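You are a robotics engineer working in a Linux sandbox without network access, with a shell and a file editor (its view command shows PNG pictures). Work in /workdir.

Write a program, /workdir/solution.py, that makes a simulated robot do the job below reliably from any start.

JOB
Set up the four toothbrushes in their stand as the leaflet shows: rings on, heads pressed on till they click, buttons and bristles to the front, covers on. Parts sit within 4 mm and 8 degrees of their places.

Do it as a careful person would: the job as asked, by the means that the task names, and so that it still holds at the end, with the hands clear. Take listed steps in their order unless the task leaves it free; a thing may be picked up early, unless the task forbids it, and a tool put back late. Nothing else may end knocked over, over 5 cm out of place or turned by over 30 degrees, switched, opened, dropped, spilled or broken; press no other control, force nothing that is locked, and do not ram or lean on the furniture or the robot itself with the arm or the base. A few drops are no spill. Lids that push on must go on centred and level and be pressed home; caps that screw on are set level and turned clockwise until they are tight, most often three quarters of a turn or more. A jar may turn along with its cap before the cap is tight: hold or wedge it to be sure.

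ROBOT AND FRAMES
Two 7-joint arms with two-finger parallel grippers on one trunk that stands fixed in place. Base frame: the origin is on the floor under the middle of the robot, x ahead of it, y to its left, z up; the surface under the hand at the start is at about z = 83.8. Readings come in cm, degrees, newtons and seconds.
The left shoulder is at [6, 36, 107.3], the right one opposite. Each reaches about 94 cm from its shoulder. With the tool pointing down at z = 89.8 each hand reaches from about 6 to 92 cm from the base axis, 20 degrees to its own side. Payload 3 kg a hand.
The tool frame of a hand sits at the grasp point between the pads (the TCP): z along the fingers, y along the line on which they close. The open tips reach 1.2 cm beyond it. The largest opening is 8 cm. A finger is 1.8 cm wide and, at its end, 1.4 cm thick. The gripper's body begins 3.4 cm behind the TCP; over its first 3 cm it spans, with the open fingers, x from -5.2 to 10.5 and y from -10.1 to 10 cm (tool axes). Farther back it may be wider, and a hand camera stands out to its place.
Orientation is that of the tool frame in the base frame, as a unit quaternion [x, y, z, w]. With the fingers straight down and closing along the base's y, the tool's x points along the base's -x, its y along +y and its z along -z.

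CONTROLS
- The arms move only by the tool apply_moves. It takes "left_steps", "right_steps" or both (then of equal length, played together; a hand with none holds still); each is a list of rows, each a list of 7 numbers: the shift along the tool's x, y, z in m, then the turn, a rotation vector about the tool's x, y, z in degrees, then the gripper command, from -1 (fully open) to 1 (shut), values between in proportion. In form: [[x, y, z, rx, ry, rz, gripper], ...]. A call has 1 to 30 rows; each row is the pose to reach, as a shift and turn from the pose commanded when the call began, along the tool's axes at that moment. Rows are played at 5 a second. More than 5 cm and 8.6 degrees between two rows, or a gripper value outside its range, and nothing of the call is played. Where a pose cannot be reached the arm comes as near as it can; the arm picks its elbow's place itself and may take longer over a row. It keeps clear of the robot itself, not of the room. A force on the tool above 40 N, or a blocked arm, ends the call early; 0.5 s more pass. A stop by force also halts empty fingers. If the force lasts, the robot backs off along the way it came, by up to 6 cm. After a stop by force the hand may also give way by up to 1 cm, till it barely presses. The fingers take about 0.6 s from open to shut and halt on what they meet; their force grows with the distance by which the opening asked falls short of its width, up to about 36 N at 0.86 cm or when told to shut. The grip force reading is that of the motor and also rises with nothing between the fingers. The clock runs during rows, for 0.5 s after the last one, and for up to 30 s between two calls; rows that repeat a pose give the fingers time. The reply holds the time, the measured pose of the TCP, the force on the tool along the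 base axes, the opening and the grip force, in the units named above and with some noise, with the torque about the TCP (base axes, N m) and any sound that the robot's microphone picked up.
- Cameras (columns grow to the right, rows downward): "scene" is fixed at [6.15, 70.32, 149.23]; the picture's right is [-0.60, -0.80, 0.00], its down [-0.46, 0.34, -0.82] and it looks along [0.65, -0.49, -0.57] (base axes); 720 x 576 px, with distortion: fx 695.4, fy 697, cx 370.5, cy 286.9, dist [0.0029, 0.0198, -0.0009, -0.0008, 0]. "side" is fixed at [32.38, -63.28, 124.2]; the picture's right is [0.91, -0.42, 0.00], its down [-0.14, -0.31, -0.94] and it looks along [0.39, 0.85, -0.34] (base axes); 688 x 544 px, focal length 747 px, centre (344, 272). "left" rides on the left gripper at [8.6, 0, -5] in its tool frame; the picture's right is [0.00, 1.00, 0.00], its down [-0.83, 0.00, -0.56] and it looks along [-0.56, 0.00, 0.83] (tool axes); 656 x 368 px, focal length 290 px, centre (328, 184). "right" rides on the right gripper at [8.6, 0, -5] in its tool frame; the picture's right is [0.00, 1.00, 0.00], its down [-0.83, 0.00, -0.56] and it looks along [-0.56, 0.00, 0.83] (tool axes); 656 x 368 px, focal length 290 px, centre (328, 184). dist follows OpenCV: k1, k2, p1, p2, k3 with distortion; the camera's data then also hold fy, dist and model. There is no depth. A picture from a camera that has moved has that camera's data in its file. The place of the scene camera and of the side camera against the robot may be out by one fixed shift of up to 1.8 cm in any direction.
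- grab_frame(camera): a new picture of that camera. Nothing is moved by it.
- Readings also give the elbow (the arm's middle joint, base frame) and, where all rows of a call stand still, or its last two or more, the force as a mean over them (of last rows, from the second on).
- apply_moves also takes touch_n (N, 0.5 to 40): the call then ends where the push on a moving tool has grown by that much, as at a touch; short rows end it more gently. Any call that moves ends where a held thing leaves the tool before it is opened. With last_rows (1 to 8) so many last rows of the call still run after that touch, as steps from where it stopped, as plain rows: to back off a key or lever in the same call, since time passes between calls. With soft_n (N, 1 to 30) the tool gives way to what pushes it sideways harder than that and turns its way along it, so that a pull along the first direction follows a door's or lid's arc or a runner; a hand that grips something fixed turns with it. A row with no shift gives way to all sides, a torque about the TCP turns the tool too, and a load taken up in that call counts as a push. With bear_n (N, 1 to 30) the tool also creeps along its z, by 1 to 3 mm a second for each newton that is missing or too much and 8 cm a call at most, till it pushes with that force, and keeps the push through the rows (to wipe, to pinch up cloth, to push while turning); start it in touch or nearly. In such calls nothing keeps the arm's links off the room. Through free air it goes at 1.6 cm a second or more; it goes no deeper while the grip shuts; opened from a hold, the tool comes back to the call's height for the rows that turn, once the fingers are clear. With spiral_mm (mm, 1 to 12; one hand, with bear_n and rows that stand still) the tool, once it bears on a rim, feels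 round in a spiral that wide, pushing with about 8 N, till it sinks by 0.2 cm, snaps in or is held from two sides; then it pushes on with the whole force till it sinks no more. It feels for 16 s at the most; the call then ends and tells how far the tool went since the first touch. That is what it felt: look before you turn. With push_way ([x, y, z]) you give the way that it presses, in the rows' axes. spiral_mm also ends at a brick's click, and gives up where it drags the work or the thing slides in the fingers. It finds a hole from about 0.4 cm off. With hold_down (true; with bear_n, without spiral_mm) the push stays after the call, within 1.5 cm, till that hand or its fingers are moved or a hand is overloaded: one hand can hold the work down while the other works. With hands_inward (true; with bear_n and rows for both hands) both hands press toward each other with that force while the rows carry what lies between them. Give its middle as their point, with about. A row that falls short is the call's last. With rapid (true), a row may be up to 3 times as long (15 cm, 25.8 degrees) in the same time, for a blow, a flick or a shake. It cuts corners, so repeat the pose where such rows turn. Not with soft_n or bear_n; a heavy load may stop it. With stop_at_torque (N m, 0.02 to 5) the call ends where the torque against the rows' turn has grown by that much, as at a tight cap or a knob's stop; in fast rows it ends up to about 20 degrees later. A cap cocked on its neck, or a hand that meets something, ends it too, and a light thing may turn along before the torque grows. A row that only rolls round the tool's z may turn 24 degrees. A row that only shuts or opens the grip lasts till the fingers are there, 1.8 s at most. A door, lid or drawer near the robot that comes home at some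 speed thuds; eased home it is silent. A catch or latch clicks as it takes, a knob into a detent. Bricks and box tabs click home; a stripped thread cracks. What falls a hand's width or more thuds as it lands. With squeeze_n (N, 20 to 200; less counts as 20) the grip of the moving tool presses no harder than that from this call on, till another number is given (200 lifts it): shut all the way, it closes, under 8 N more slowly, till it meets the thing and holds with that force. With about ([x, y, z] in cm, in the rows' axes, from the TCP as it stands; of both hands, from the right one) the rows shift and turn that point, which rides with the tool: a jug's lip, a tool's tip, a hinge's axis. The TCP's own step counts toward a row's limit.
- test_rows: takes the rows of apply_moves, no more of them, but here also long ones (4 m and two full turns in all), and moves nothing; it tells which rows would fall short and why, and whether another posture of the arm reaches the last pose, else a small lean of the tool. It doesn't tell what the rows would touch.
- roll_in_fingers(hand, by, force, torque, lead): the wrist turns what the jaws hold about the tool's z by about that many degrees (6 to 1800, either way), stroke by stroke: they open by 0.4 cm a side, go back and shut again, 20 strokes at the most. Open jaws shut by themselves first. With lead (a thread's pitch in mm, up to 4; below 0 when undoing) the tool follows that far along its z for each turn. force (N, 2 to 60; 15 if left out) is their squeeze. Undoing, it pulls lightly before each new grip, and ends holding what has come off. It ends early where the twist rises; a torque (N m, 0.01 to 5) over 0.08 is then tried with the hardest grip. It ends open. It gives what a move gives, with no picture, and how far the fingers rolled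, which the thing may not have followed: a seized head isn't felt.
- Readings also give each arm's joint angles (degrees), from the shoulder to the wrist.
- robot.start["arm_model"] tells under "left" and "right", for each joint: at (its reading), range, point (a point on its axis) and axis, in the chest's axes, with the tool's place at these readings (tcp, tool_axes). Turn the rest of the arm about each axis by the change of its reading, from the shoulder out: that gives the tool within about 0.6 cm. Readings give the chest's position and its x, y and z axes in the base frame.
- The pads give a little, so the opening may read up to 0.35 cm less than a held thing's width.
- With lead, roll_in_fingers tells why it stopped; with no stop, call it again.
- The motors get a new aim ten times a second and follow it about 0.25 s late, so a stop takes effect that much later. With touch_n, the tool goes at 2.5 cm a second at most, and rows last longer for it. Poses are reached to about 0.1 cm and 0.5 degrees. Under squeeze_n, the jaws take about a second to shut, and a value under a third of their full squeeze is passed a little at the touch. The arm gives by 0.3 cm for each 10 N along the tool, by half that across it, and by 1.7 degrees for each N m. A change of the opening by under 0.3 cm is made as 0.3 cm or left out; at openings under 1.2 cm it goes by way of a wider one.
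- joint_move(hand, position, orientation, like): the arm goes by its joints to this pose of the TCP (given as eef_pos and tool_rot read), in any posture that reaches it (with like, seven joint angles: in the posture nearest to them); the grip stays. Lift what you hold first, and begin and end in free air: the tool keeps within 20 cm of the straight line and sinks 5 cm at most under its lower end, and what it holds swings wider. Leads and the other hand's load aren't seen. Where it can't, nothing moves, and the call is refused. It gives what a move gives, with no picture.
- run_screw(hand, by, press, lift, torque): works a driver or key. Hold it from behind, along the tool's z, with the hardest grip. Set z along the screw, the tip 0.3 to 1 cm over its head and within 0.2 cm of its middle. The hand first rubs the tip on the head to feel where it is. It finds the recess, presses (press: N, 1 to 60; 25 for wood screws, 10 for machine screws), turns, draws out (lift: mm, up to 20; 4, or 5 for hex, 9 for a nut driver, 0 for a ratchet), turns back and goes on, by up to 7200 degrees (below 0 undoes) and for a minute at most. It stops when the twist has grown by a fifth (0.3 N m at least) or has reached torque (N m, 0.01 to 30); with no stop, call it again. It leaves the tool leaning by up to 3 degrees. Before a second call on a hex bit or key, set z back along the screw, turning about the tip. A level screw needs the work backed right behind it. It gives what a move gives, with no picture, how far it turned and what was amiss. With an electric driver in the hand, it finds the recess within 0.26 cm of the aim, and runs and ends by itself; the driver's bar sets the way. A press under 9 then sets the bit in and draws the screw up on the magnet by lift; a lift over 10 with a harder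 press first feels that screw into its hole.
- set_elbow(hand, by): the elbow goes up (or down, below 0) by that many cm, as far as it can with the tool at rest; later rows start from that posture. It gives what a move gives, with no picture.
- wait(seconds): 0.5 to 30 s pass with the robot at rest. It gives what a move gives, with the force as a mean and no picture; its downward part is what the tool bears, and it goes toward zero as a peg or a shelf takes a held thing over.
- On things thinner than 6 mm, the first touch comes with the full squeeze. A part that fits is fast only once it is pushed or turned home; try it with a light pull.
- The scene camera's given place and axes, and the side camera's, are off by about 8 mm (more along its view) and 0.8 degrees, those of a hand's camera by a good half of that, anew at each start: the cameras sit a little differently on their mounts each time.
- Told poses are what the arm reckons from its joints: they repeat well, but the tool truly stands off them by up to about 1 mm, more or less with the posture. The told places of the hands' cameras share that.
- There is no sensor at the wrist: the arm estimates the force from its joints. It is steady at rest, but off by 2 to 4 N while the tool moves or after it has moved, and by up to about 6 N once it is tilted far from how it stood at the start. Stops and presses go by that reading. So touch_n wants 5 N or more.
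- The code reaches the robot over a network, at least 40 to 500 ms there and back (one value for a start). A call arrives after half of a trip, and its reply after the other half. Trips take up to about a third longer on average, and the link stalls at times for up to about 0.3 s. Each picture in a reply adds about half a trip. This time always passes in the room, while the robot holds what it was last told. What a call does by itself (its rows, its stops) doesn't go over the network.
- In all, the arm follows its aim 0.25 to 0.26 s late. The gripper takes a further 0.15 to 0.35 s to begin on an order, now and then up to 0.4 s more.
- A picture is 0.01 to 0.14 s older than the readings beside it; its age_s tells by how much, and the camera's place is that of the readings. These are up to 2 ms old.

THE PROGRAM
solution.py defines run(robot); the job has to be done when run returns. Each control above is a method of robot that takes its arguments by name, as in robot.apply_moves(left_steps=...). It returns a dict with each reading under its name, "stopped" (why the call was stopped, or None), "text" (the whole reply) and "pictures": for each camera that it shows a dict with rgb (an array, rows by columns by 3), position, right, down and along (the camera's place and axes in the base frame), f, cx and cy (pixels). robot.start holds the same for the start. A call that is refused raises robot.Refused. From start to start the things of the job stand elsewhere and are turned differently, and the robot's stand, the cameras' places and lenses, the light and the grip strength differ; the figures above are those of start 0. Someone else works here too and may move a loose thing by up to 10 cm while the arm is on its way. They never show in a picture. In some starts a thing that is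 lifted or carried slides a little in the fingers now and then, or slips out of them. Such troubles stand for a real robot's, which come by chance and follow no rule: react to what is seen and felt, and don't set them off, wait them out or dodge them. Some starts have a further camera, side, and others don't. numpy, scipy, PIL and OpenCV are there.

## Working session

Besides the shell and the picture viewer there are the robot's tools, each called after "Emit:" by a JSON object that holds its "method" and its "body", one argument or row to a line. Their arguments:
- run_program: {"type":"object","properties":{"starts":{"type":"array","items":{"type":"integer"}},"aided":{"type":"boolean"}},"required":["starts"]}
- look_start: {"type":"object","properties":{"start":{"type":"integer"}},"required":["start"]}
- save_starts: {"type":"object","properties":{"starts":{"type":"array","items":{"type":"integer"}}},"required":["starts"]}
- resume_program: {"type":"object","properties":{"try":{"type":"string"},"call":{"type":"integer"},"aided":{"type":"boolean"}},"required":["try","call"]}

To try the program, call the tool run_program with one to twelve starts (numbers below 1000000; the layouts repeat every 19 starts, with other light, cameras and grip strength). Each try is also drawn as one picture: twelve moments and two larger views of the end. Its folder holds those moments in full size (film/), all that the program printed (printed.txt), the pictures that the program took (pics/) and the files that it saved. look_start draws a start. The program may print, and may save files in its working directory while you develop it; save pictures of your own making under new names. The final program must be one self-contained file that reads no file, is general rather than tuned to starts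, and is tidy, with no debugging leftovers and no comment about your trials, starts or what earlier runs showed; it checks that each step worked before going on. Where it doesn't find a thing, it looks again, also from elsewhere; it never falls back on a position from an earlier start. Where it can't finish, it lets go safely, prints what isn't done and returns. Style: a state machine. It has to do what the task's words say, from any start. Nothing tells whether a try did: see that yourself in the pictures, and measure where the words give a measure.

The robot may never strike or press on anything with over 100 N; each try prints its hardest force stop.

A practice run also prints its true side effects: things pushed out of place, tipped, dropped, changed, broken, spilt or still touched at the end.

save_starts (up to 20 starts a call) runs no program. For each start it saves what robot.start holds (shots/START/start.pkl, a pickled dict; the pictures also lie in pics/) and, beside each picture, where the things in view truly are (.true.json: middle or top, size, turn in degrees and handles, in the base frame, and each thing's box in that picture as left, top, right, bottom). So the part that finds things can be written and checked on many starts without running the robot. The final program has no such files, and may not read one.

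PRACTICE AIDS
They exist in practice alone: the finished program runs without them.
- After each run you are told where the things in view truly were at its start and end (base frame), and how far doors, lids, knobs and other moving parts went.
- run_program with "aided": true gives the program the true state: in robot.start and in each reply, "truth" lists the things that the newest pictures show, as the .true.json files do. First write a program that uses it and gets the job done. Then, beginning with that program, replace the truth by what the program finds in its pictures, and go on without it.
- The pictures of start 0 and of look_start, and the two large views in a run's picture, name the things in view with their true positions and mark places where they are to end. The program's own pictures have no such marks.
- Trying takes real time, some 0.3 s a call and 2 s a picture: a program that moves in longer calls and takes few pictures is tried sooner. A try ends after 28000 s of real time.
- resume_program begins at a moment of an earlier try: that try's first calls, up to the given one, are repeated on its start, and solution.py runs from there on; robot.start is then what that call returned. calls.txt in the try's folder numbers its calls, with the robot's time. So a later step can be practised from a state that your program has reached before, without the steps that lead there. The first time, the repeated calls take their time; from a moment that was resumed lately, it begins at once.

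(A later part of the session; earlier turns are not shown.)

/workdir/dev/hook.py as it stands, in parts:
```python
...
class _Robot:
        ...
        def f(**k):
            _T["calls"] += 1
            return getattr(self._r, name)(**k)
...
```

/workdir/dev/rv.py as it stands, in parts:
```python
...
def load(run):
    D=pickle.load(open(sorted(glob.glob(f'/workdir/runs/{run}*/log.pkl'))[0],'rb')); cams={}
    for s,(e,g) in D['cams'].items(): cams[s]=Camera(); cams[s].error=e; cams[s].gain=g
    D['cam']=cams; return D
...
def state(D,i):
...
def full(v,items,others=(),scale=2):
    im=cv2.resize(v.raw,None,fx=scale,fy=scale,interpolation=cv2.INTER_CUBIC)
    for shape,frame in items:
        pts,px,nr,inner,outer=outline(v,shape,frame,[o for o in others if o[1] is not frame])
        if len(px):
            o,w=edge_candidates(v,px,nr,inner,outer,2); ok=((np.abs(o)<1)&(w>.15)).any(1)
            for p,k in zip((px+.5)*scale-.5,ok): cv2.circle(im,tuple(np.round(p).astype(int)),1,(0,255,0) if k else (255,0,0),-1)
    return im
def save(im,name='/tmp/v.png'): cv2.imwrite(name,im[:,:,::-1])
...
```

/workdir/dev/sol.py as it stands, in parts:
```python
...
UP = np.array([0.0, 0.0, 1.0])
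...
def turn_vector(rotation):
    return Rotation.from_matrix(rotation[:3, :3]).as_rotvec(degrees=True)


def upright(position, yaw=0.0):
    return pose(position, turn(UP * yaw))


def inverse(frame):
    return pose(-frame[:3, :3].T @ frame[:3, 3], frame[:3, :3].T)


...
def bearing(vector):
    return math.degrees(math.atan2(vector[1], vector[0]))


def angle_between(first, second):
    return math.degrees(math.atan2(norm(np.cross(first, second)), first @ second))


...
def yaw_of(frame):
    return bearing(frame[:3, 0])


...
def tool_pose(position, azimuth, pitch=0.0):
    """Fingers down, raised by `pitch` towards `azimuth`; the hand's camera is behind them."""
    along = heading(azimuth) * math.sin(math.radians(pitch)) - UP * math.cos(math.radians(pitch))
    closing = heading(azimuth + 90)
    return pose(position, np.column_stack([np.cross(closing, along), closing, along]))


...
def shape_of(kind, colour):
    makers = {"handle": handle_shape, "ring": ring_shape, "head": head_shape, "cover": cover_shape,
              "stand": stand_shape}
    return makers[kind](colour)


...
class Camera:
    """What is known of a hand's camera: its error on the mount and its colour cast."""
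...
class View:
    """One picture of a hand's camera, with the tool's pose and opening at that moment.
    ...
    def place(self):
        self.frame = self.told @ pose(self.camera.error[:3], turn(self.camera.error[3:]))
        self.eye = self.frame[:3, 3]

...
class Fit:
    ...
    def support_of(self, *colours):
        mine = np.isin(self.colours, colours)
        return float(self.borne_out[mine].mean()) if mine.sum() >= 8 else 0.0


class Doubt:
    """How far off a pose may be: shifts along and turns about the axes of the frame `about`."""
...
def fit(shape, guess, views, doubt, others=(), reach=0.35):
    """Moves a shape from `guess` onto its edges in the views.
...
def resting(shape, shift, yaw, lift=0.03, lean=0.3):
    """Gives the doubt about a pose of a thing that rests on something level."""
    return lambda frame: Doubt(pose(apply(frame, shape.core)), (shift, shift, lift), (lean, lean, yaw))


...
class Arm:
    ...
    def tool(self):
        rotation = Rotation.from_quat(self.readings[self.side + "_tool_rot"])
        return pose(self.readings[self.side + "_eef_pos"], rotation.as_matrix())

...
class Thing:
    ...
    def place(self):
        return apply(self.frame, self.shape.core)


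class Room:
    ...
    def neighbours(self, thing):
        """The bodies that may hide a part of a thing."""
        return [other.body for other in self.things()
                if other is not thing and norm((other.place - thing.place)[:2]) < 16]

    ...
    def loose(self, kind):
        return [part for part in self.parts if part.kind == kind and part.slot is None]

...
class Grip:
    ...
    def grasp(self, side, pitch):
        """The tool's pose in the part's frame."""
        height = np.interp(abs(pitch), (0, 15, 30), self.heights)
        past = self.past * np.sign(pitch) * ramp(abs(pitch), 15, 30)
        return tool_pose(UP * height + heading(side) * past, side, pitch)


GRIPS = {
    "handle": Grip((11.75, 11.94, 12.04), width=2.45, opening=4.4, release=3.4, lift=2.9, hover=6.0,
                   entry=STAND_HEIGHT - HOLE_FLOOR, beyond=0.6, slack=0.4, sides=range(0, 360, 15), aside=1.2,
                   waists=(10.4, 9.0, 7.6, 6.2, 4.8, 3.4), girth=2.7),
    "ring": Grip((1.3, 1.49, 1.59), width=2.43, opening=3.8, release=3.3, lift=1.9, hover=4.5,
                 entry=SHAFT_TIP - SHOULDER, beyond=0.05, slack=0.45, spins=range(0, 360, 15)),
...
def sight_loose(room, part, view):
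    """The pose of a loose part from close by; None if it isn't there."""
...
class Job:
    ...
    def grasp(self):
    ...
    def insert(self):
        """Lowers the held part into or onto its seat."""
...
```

```bash
cd /workdir; export OMP_NUM_THREADS=1; awk '/^== .*head/{p=1} /^== .*cover/{p=0} p' runs/045_start122/dev.txt | cut -c1-210; cat runs/044_start122/pics/254_left.json; sed -n '222,256p' runs/044_start122/calls.txt | tr '\n' ';'; cat dev/hg.py; grep -n "def head_shape" -A22 src/10_shapes.py
```

```text
== call 156 t=375 cpu=60 head at [77.24 -2.48 84.58] -> 0  left side -68 pitch 20 cost 5.0
    sight_loose #37 head d [-0.   -0.03 -0.02] 2 err [ 0.03  0.   -0.05] 1 lean 0.2/0
      play t=386.1 {'touch_n': 6} n=16 at [77.33 -2.61 89.3 ] left [ 0.04  0.   -0.01] F [1.4 1.7 0.9] gap 3.27 heard '' 
    sight_held #38 head s 0.72/108 d [-0.03  0.06  0.03] [-0.07  0.83 -0.  ] err [ 0.05  0.07 -0.06] 0 lean 1.2/1
    sight_fitted #38 teal handle s 0.55/137 own 0.35 b 0.20 d [-0.09  0.1   0.03] -0 err [-0.1   0.15  0.08] -3 lean 0.4/0
      play t=405.0 {'touch_n': 6} n=9 at [ 70.81  23.23 103.42] left [ 0.02 -0.02  1.18] F [ 1.1  2.  -1.4] gap 0.69 heard '' row 7 (left hand): TOUCH
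      play t=409.6 {'touch_n': 30} n=20 at [ 70.88  23.34 102.2 ] left [0.09 0.09 1.76] F [-0.3  0.  27.8] gap 0.67 heard 'snap' 
      play t=410.6 {} n=2 at [ 70.83  23.31 102.21] left [-0.05 -0.03 -1.6 ] F [1.8 1.1 2.9] gap 0.67 heard '' 
    sight_fitted #39 head s 0.85/170 own 0.96 b 0.00 d [ 0.02 -0.12 -0.03] 0 err [ 0.08 -0.   -0.03] 1 lean 0.3/0
== call 175 t=414 cpu=62 head at [ 78.13 -15.66  84.58] -> 1  right side 22 pitch 30 cost 6.1
    sight_loose #40 head d [ 0.08 -0.03 -0.01] 2 err [ 0.1  -0.09 -0.04] 1 lean 0.1/0
      play t=430.4 {'touch_n': 6} n=16 at [ 78.57 -15.62  89.36] left [-0.03  0.09 -0.02] F [0.1 1.7 1.5] gap 3.38 heard '' 
    sight_held #41 head s 0.89/123 d [ 0.04  0.08 -0.01] [ 0.33 -0.39 -0.  ] err [ 0.12  0.06 -0.06] 0 lean 0.5/0
    sight_fitted #41 black handle s 0.86/142 own 0.85 b 0.85 d [ 0.03  0.04 -0.02] 0 err [-0.07  0.04  0.03] 1 lean 0.2/0
      play t=450.7 {'touch_n': 6} n=9 at [ 72.79  18.81 103.05] left [-0.01 -0.03  0.77] F [ 0.7 -0.8 -0.8] gap 0.67 heard '' row 9 (right hand): TOUCH
      play t=454.9 {'touch_n': 30} n=18 at [ 72.85  18.87 102.27] left [0.05 0.03 1.79] F [-0.7 -1.9 20.8] gap 0.67 heard 'snap' 
      play t=455.9 {} n=2 at [ 72.79  18.93 102.29] left [-0.06  0.06 -1.62] F [ 1.1 -1.1  2.3] gap 0.67 heard '' 
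    sight_fitted #42 head s 0.88/216 own 0.90 b 0.00 d [ 0.02 -0.01 -0.05] 2 err [ 0.08  0.14 -0.05] 2 lean 0.8/1
== call 193 t=459 cpu=64 head at [77.66 -9.07 84.59] -> 2  right side 22 pitch 30 cost 4.7
    sight_loose #43 head d [ 0.04  0.12 -0.04] -2 err [ 0.01  0.17 -0.05] 2 lean 0.2/0
      play t=469.0 {'touch_n': 6} n=16 at [77.86 -8.59 89.37] left [ 0.01 -0.03 -0.  ] F [ 0.5 -1.3  1.3] gap 3.36 heard '' 
    sight_held #44 head s 0.92/125 d [0.02 0.03 0.  ] [ 0.32 -0.17  0.  ] err [ 0.08  0.14 -0.08] 0 lean 0.2/0
    sight_fitted #44 pink handle s 0.87/136 own 0.95 b 0.33 d [ 0.   -0.09 -0.03] -4 err [-0.05  0.03  0.02] -1 lean 0.1/0
      play t=486.5 {'touch_n': 6} n=9 at [ 74.49  14.22 103.56] left [-0.04  0.02  1.27] F [ 0.9 -1.6  1.4] gap 0.67 heard '' row 7 (right hand): TOUCH
      play t=491.3 {'touch_n': 30} n=21 at [ 74.54  14.23 102.27] left [0.01 0.03 1.78] F [-0.1  0.  23.6] gap 0.67 heard 'snap' 
      play t=492.6 {} n=2 at [ 74.54  14.18 102.28] left [ 0.   -0.05 -1.62] F [ 0.4 -1.   3.3] gap 0.67 heard '' 
    sight_fitted #45 head s 0.85/218 own 0.95 b 0.00 d [ 0.01  0.05 -0.02] 2 err [ 0.06  0.1  -0.03] 2 lean 0.4/0
== call 210 t=496 cpu=65 head at [ 78.59 -22.25  84.58] -> 3  right side 22 pitch 25 cost 4.2
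    sight_loose #46 head d [ 0.05  0.06 -0.02] 2 
      play t=506.4 {'touch_n': 6} n=16 at [ 78.9  -22.12  89.31] left [ 0.03 -0.05 -0.04] F [0.2 0.  2.5] gap 3.36 heard '' 
    sight_held #47 head s 0.97/104 d [ 0.01  0.05 -0.05] [ 0.18 -0.34  0.  ] 
    sight_fitted #47 purple handle s 0.85/158 own 0.86 b 0.90 d [ 0.1   0.07 -0.06] -1 err [-0.06  0.04 -0.01] -1 lean 0.3/0
      play t=524.9 {'touch_n': 6} n=9 at [ 76.26   9.36 102.85] left [0.04 0.   0.61] F [ 0.6 -1.2  0.9] gap 0.67 heard '' row 9 (right hand): TOUCH
      play t=528.9 {'touch_n': 30} n=17 at [ 76.2    9.35 102.22] left [-0.02 -0.01  1.78] F [ 0.1 -0.8 21.5] gap 0.67 heard 'snap' 
      play t=529.9 {} n=2 at [ 76.25   9.38 102.23] left [ 0.05  0.03 -1.62] F [ 0.6 -0.2  3. ] gap 0.67 heard '' 
    sight_fitted #48 head s 0.86/204 own 0.95 b 0.00 d [ 0.02 -0.04 -0.02] 2 
{"position": [73.41, -0.41, 95.09], "right": [0.8976, 0.4409, 0.006], "down": [0.1857, -0.3905, 0.9017], "along": [0.3998, -0.8083, -0.4323], "f": 290.1, "cx": 328.0, "cy": 184.0, "age_s": 0.048}222 573.0 s apply_moves;223 574.4 s apply_moves;224 583.0 s apply_moves;225 585.5 s apply_moves;226 585.6 s grab_frame;227 586.7 s apply_moves;228 588.6 s apply_moves;229 593.5 s apply_moves;230 595.1 s apply_moves;231 596.5 s apply_moves;232 596.6 s grab_frame;233 598.1 s apply_moves;234 602.0 s apply_moves;235 604.2 s apply_moves;236 605.2 s apply_moves;237 606.5 s apply_moves;238 608.1 s apply_moves;239 609.5 s apply_moves;240 609.6 s grab_frame;241 611.1 s apply_moves;242 614.9 s apply_moves;243 617.1 s apply_moves;244 618.2 s apply_moves;245 619.2 s apply_moves;246 621.0 s apply_moves;247 622.4 s apply_moves;248 622.6 s grab_frame;249 632.3 s apply_moves;250 633.3 s apply_moves;251 640.2 s apply_moves;252 641.7 s apply_moves;253 641.8 s grab_frame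;254 643.1 s apply_moves;255 646.9 s apply_moves;256 649.1 s apply_moves;"""head grasps in hook logs: hg.py run-globs"""
import sys,re,glob,numpy as np
rows=[]
for g in sys.argv[1:]:
  for f in sorted(glob.glob(f'/workdir/runs/{g}/dev.txt')):
    L=open(f).read().split('== call')
    for b in L[1:]:
        h=b.split('\n')[0]
        if ' head at' not in h or 'FALLEN' in h: continue
        m=re.search(r'(left|right) side (-?\d+) pitch (-?\d+)',h); z=float(re.findall(r'[\d.]+',h.split(' at [')[1])[2])
        lo=re.findall(r'sight_loose.*err \[(.*?)\] (-?\d+)',b); he=re.search(r'sight_held.*err \[(.*?)\] (-?\d+) lean ([\d.]+)/(\d+)',b)
        gap=re.search(r'sight_held[\s\S]*?gap ([\d.]+)',b)
        if m and gap: rows.append((f.split('/')[-2],m[1],int(m[2]),int(m[3]),z>84.2,float(gap[1]),lo[-1] if lo else None,he and (he[1],int(he[2]),float(he[3]),int(he[4])),'passed its limit' in b.split('sight_held')[0]))
print(len(rows),'grasps',sum(r[7] is not None for r in rows),'with truth')
import collections
print('gaps',sorted(collections.Counter(r[5] for r in rows).items()))
print('yaw err',sorted(collections.Counter(abs(r[7][1]) for r in rows if r[7]).items()))
print('tilt',sorted(collections.Counter(r[7][3] for r in rows if r[7]).items()))
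for r in rows:
    if r[8] or not .64<r[5]<.695 or r[7] and (abs(r[7][1])>3 or r[7][3]>1): print(*r)
138:def head_shape(colour):
139-    return Shape([
140-        Piece(colour, disc(0.69, 0.27, 1.04, 0, BRISTLE_HEIGHT)),
141-        Piece("white", lathe((0, 0.89), (2.2, 0.76), (3.3, 0.42))),
142-        Piece("white", lathe((3.3, 0.42), (4.4, 0.37))),
143-        Piece("white", lathe((4.4, 0.37), (5.9, 0.3))),
144-        Piece("white", disc(0.69, -0.3, 0.27, 0, BRISTLE_HEIGHT))], step=0.3)
145-
146-
147-def cover_shape(colour):
148-    return Shape([
149-        Piece(colour, np.vstack([
150-            rounded_square(1.11, 0.42, 0), rounded_square(1.14, 0.44, 0.2),
151-            rounded_square(1.14, 0.44, COVER_HEIGHT - 0.18), rounded_square(1.09, 0.38, COVER_HEIGHT - 0.05),
152-            rounded_square(0.96, 0.22, COVER_HEIGHT)])),
153-        Piece("mouth", np.vstack([rounded_square(0.95, 0.25, z) for z in (-0.01, 0.01)]), skin=True)])
154-
155-
156-def stand_shape(colour):
157-    pieces = [Piece(colour, box((-3.5, 3.5), (y - 2.9, y + 2.9), (0, STAND_HEIGHT))) for y in HOLE_PLACES]
158-    for y in HOLE_PLACES:
159-        mouth = lathe((STAND_HEIGHT, 1.43), (STAND_HEIGHT + 0.01, 1.43)) + [0, y, 0]
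160-        pieces.append(Piece("hole", mouth, skin=True))
```

```bash
cd /workdir; export OMP_NUM_THREADS=1; cat > dev/un.py <<'E'
"""views from an unaided run's pics, with the cameras of an aided run on the same start"""
import sys; sys.path.insert(0,'/workdir/dev')
from rv import *
import json
def uview(run,name,D,gap):
    P=f'/workdir/runs/{run}/pics/{name}'; pic=json.load(open(P+'.json')); pic['rgb']=cv2.imread(P+'.png')[:,:,::-1].copy(); side=name.split('_')[1]
    l=next(l for l in D['log'] if l['side']==side); ref=View(l['picture'],Camera(),l['tool'],8); mount=inverse(l['tool'])@ref.told
    v=View(pic,D['cam'][side],np.eye(4),gap); v.tool=v.told@inverse(mount); return v
E
cat > /tmp/a.py <<'E'
import sys; sys.path.insert(0,'/workdir/dev')
from un import *
np.set_printoptions(precision=2,suppress=True,linewidth=200)
D=load('045_start122'); sh=shape_of('head','bristle'); ims=[]
for n,gap,foot,yaw in (('254_left',3.4,(77.22,-2.51,84.58),184),('269_left',3.0,(72.5,18.6,97.5),201),('277_left',3.0,(72.5,18.6,97.5),201),('286_left',3.0,(72.5,18.6,97.5),201)):
    v=uview('044_start122',n,D,gap); print(n,'tool',v.tool[:3,3],'side',bearing(v.tool[:3,1])-90, 'pitch',angle_between(v.tool[:3,2],-UP))
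    best=None
    for dy in (-20,-10,0,10,20):
        g=upright(foot,yaw+dy); f=fit(sh,g,[v],resting(sh,.3,8)(g),[],reach=.5); print('  ',dy,f.frame[:3,3],round(yaw_of(f.frame)%360-yaw,1),round(f.support,2),round(f.support_of('bristle'),2))
        if best is None or f.support>best.support: best=f
    im=full(v,[(sh,best.frame)],[],3); ims.append(im[150:1100,700:1300])
v=uview('044_start122','263_left',D,.7); print('263 tool',v.tool[:3,3],'side',bearing(v.tool[:3,1])-90)
save(np.hstack(ims))
E
python3 /tmp/a.py; cat dev/hg.py >/dev/null; python3 dev/hg.py '039*' '045*' '038*' '037*' | cut -c1-200
```

```text
254_left tool [77.77 -9.51 94.98] side -63.89415877185577 pitch 30.15860381688182
   -20 [77.24 -2.46 84.55] -2.5 0.62 0.75
   -10 [77.24 -2.46 84.55] -2.2 0.58 0.73
   0 [77.25 -2.46 84.54] -2.1 0.54 0.67
   10 [77.28 -2.47 84.53] -1.2 0.47 0.56
   20 [77.25 -2.46 84.54] -1.8 0.56 0.72
269_left tool [ 72.36  17.97 107.74] side -91.73385349462211 pitch 30.559518514280676
   -20 [72.59 18.5  97.45] 13.8 0.82 0.83
   -10 [72.59 18.49 97.45] 14.7 0.81 0.86
   0 [72.59 18.49 97.45] 15.1 0.8 0.86
   10 [72.59 18.49 97.44] 16.5 0.81 0.89
   20 [72.59 18.49 97.44] 16.8 0.81 0.89
277_left tool [ 72.43  17.83 107.62] side -91.66819986229913 pitch 30.502455470774
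   -20 [72.44 18.49 97.45] 9.3 0.83 0.9
   -10 [72.43 18.49 97.45] 9.1 0.85 0.9
   0 [72.43 18.49 97.45] 9.9 0.82 0.9
   10 [72.43 18.49 97.45] 10.0 0.82 0.9
   20 [72.43 18.49 97.45] 10.5 0.82 0.9
286_left tool [ 72.31  17.99 107.72] side -91.48267154139772 pitch 30.37748379917084
   -20 [72.42 18.55 97.49] 9.1 0.8 0.93
   -10 [72.42 18.55 97.49] 9.4 0.81 0.93
   0 [72.42 18.55 97.49] 9.9 0.81 0.93
   10 [72.42 18.55 97.49] 10.3 0.81 0.93
   20 [72.42 18.54 97.48] 10.8 0.83 0.93
263 tool [ 72.26  18.11 105.32] side -91.6170261577542
40 grasps 29 with truth
gaps [(0.65, 3), (0.66, 6), (0.67, 23), (0.68, 7), (0.69, 1)]
yaw err [(0, 20), (1, 7), (2, 1), (3, 1)]
tilt [(0, 16), (1, 13)]
```

View /tmp/v.png

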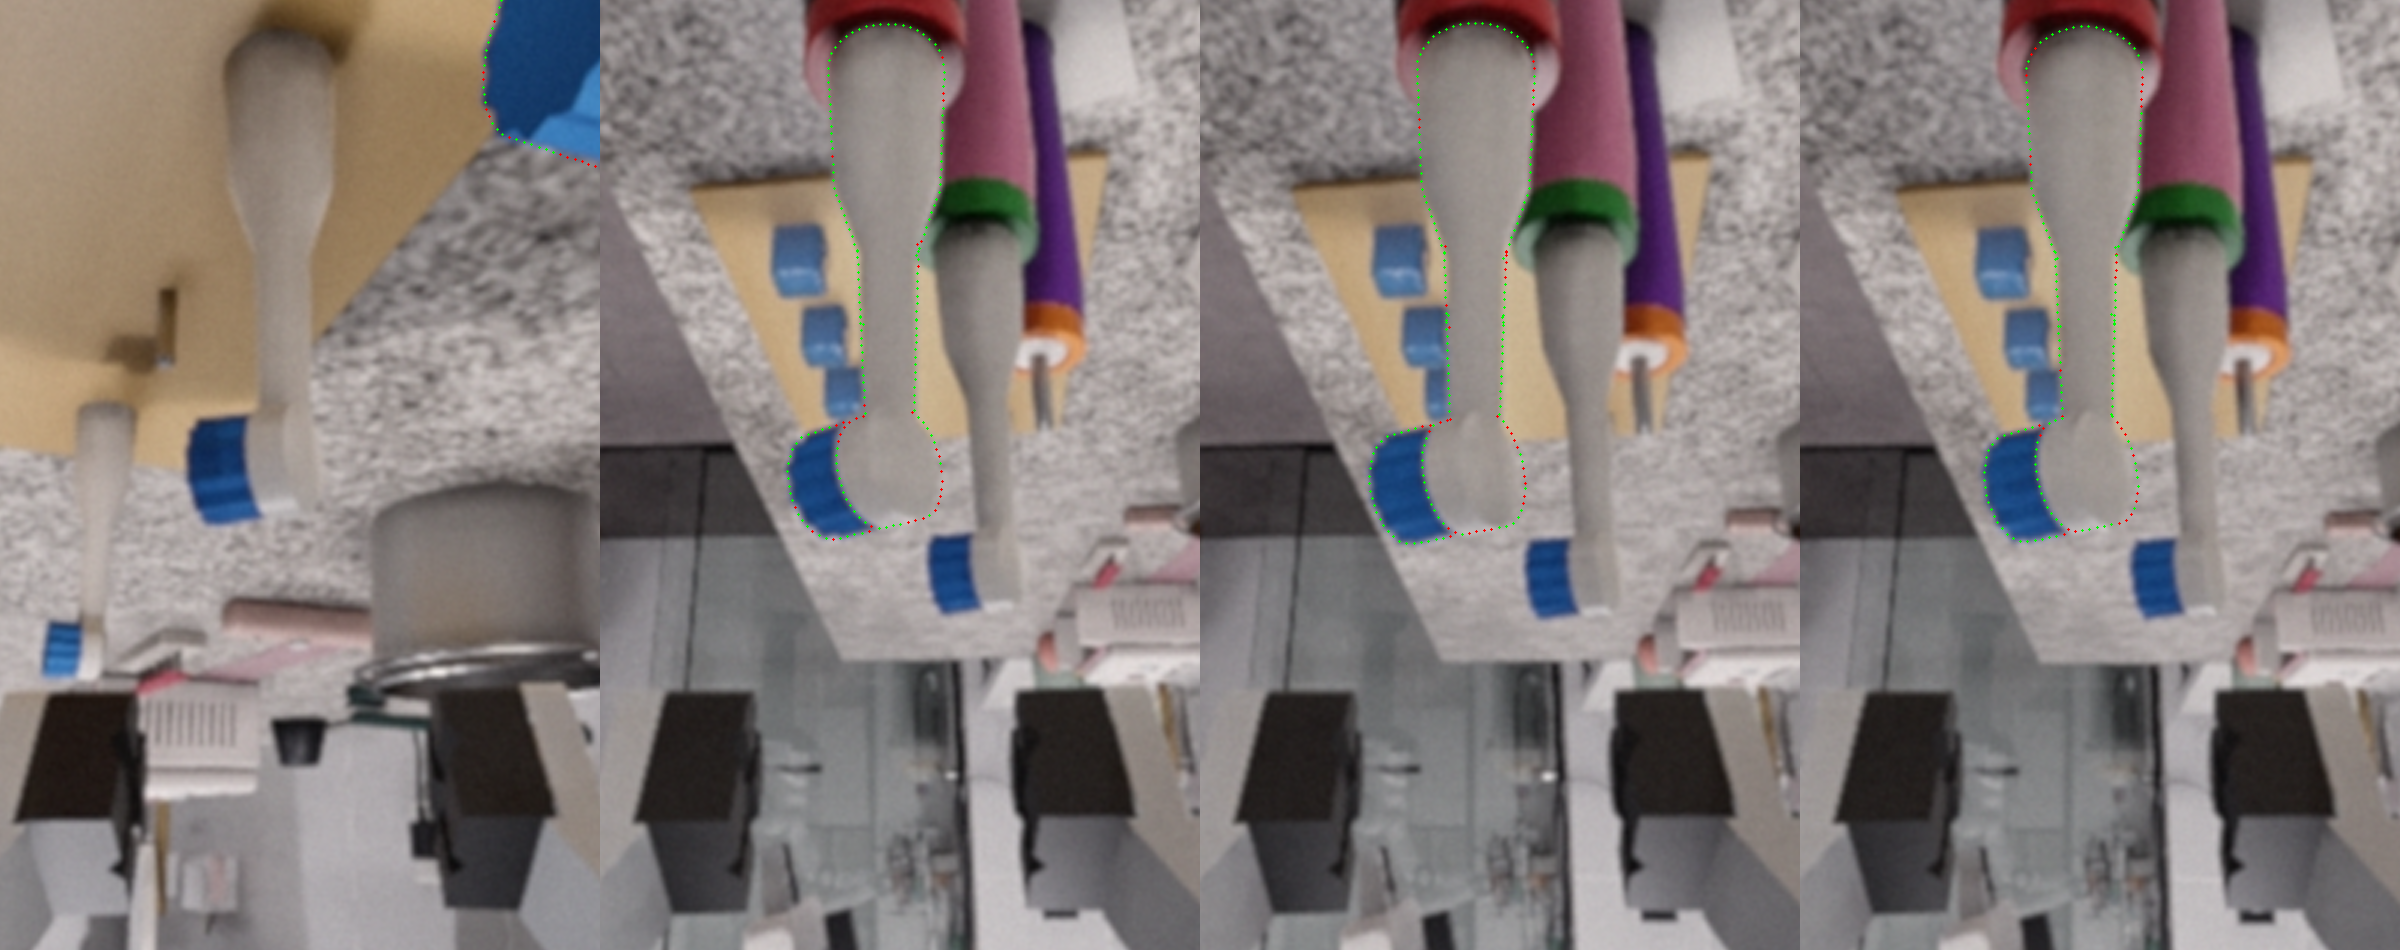

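```bash
cd /workdir; export OMP_NUM_THREADS=1; cat > /tmp/a.py <<'E'
import sys; sys.path.insert(0,'/workdir/dev')
from un import *
np.set_printoptions(precision=2,suppress=True,linewidth=200)
D=load('045_start122'); sh=shape_of('head','bristle'); ims=[]
R,a,_=state(D,37)
v=uview('044_start122','254_left',D,3.4)
part=min(R.loose('head'),key=lambda p:abs(p.place[1]+9)); print(part.frame[:3,3],yaw_of(part.frame))
for dy in (-10,-5,0,4.6,10):
    part.frame=g=upright(part.frame[:3,3],224+dy); f=fit(sh,g,[v],resting(sh,.5,8)(g),R.neighbours(part),reach=.5); r=sight_loose(R,part,v)
    print('  ',dy,f.frame[:3,3],round(yaw_of(f.frame)%360-224,1),round(f.support,2),round(f.support_of('bristle'),2),'loose',round(yaw_of(r)%360-224,1), r[:3,3])
    if dy in(0,4.6): ims.append(full(v,[(sh,r)],[],3)[0:950,700:1300])
v=uview('044_start122','263_left',D,.7)
g=v.tool@inverse(GRIPS['head'].grasp(67.5,30)); about=tool_pose(v.tool[:3,3],bearing(v.tool[:3,1])-90)
f=fit(sh,g,[v],Doubt(about,(.1,.1,.1),(1,1,.2)),[],reach=.3); print('held',(inverse(about)@f.frame)[:3,3]-(inverse(about)@g)[:3,3],turn_vector(f.frame@inverse(g)),f.support)
ims.append(full(v,[(sh,f.frame)],[],3)[150:1100,700:1300])
v=uview('044_start122','241_right',D,.7)
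g=v.tool@inverse(GRIPS['head'].grasp(202.5,30)); f=fit(sh,g,[v],Doubt(about,(.1,.1,.1),(1,1,.2)),[],reach=.3);ims.append(full(v,[(sh,f.frame)],[],3)[150:1100,700:1300])
save(np.hstack(ims))
E
python3 /tmp/a.py; sed -n '196,232p' runs/044_start122/calls.txt | tr '\n' ';'; sed -n '165,200p' src/10_shapes.py
```

```text
[77.66 -9.07 84.59] -131.67625982879812
   -10 [77.71 -9.1  84.56] 1.6 0.85 0.74 loose 1.6 [77.71 -9.1  84.56]
   -5 [77.71 -9.1  84.55] 1.8 0.83 0.74 loose 1.8 [77.71 -9.1  84.55]
   0 [77.71 -9.1  84.55] 1.8 0.85 0.74 loose 1.8 [77.71 -9.1  84.55]
   4.6 [77.71 -9.1  84.55] 1.9 0.85 0.74 loose 1.9 [77.71 -9.1  84.55]
   10 [77.71 -9.1  84.55] 2.2 0.86 0.77 loose 2.2 [77.71 -9.1  84.55]
held [ 0.12  0.08 -0.06] [-0.29 -0.32 -0.  ] 0.7074829931972789
196 509.9 s apply_moves;197 510.9 s apply_moves;198 511.1 s grab_frame;199 512.1 s apply_moves;200 516.0 s apply_moves;201 519.2 s apply_moves;202 520.2 s apply_moves;203 521.6 s apply_moves;204 529.6 s apply_moves;205 533.1 s apply_moves;206 533.2 s grab_frame;207 534.3 s apply_moves;208 536.4 s apply_moves;209 541.0 s apply_moves;210 542.0 s apply_moves;211 543.6 s apply_moves;212 545.1 s apply_moves;213 545.4 s grab_frame;214 552.8 s apply_moves;215 554.4 s apply_moves;216 561.0 s apply_moves;217 563.4 s apply_moves;218 563.5 s grab_frame;219 564.6 s apply_moves;220 568.4 s apply_moves;221 572.0 s apply_moves;222 573.0 s apply_moves;223 574.4 s apply_moves;224 583.0 s apply_moves;225 585.5 s apply_moves;226 585.6 s grab_frame;227 586.7 s apply_moves;228 588.6 s apply_moves;229 593.5 s apply_moves;230 595.1 s apply_moves;231 596.5 s apply_moves;232 596.6 s grab_frame;
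@functools.cache
def shape_of(kind, colour):
    makers = {"handle": handle_shape, "ring": ring_shape, "head": head_shape, "cover": cover_shape,
              "stand": stand_shape}
    return makers[kind](colour)


@functools.cache
def post_shape(radius, height):
    return Shape([Piece("wood", lathe((0, radius), (height, radius))[::2])], step=0.5)


FINGER_TIP = 1.2
HAND_BODY = [
    Piece("hand", np.vstack([box((-2.2, 2.2), (-9.7, 9.7), (-3.4,)),
                             box((-2.7, 2.7), (-10.2, 10.2), (-4.2,)),
                             box((-3.2, 3.2), (-10.3, 10.3), (-10.0,))])),
    Piece("hand", box((-5.2, -2.5), (-3.5, 3.5), (-9.0, -4.4))),
    Piece("hand", np.vstack([box((7.2, 11.2), (-1.7, 1.7), (-8.2, -6.0)),
                             box((8.6, 10.0), (-1.7, 1.7), (-4.3,))])),
    Piece("hand", np.vstack([box((3.0,), (-1, 1), (-10.0, -8.0)), box((8.0,), (-1, 1), (-8.0, -6.0))])),
    Piece("hand", lathe((-26.0, 6.5), (-10.0, 6.5))[::2])]
HAND_CORNERS = np.vstack([piece.points for piece in HAND_BODY])


@functools.cache
def gripper_shape(gap, margin=0.0):
    """The hand at this opening, in the tool frame, with fingers stouter by `margin`."""
    half, wide = gap / 2, 0.9 + margin
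    pad = box((-wide, wide), (half - margin, half + 1.4 + margin), (-0.65 - margin, FINGER_TIP + margin))
    shank = np.vstack([box((-wide, wide), (half + 0.7 - margin, half + 1.5 + margin), (-0.65,)),
                       box((-wide - 0.15, wide + 0.15), (half + 1.6 - margin, half + 2.7 + margin), (-2.3,))])
    root = box((-wide - 0.15, wide + 0.15), (half + 1.1, half + 2.7 + margin), (-3.5, -2.3))
    fingers = [Piece("hand", part * [1, side, 1]) for side in (-1, 1) for part in (pad, shank, root)]
    return Shape(fingers + HAND_BODY)
```

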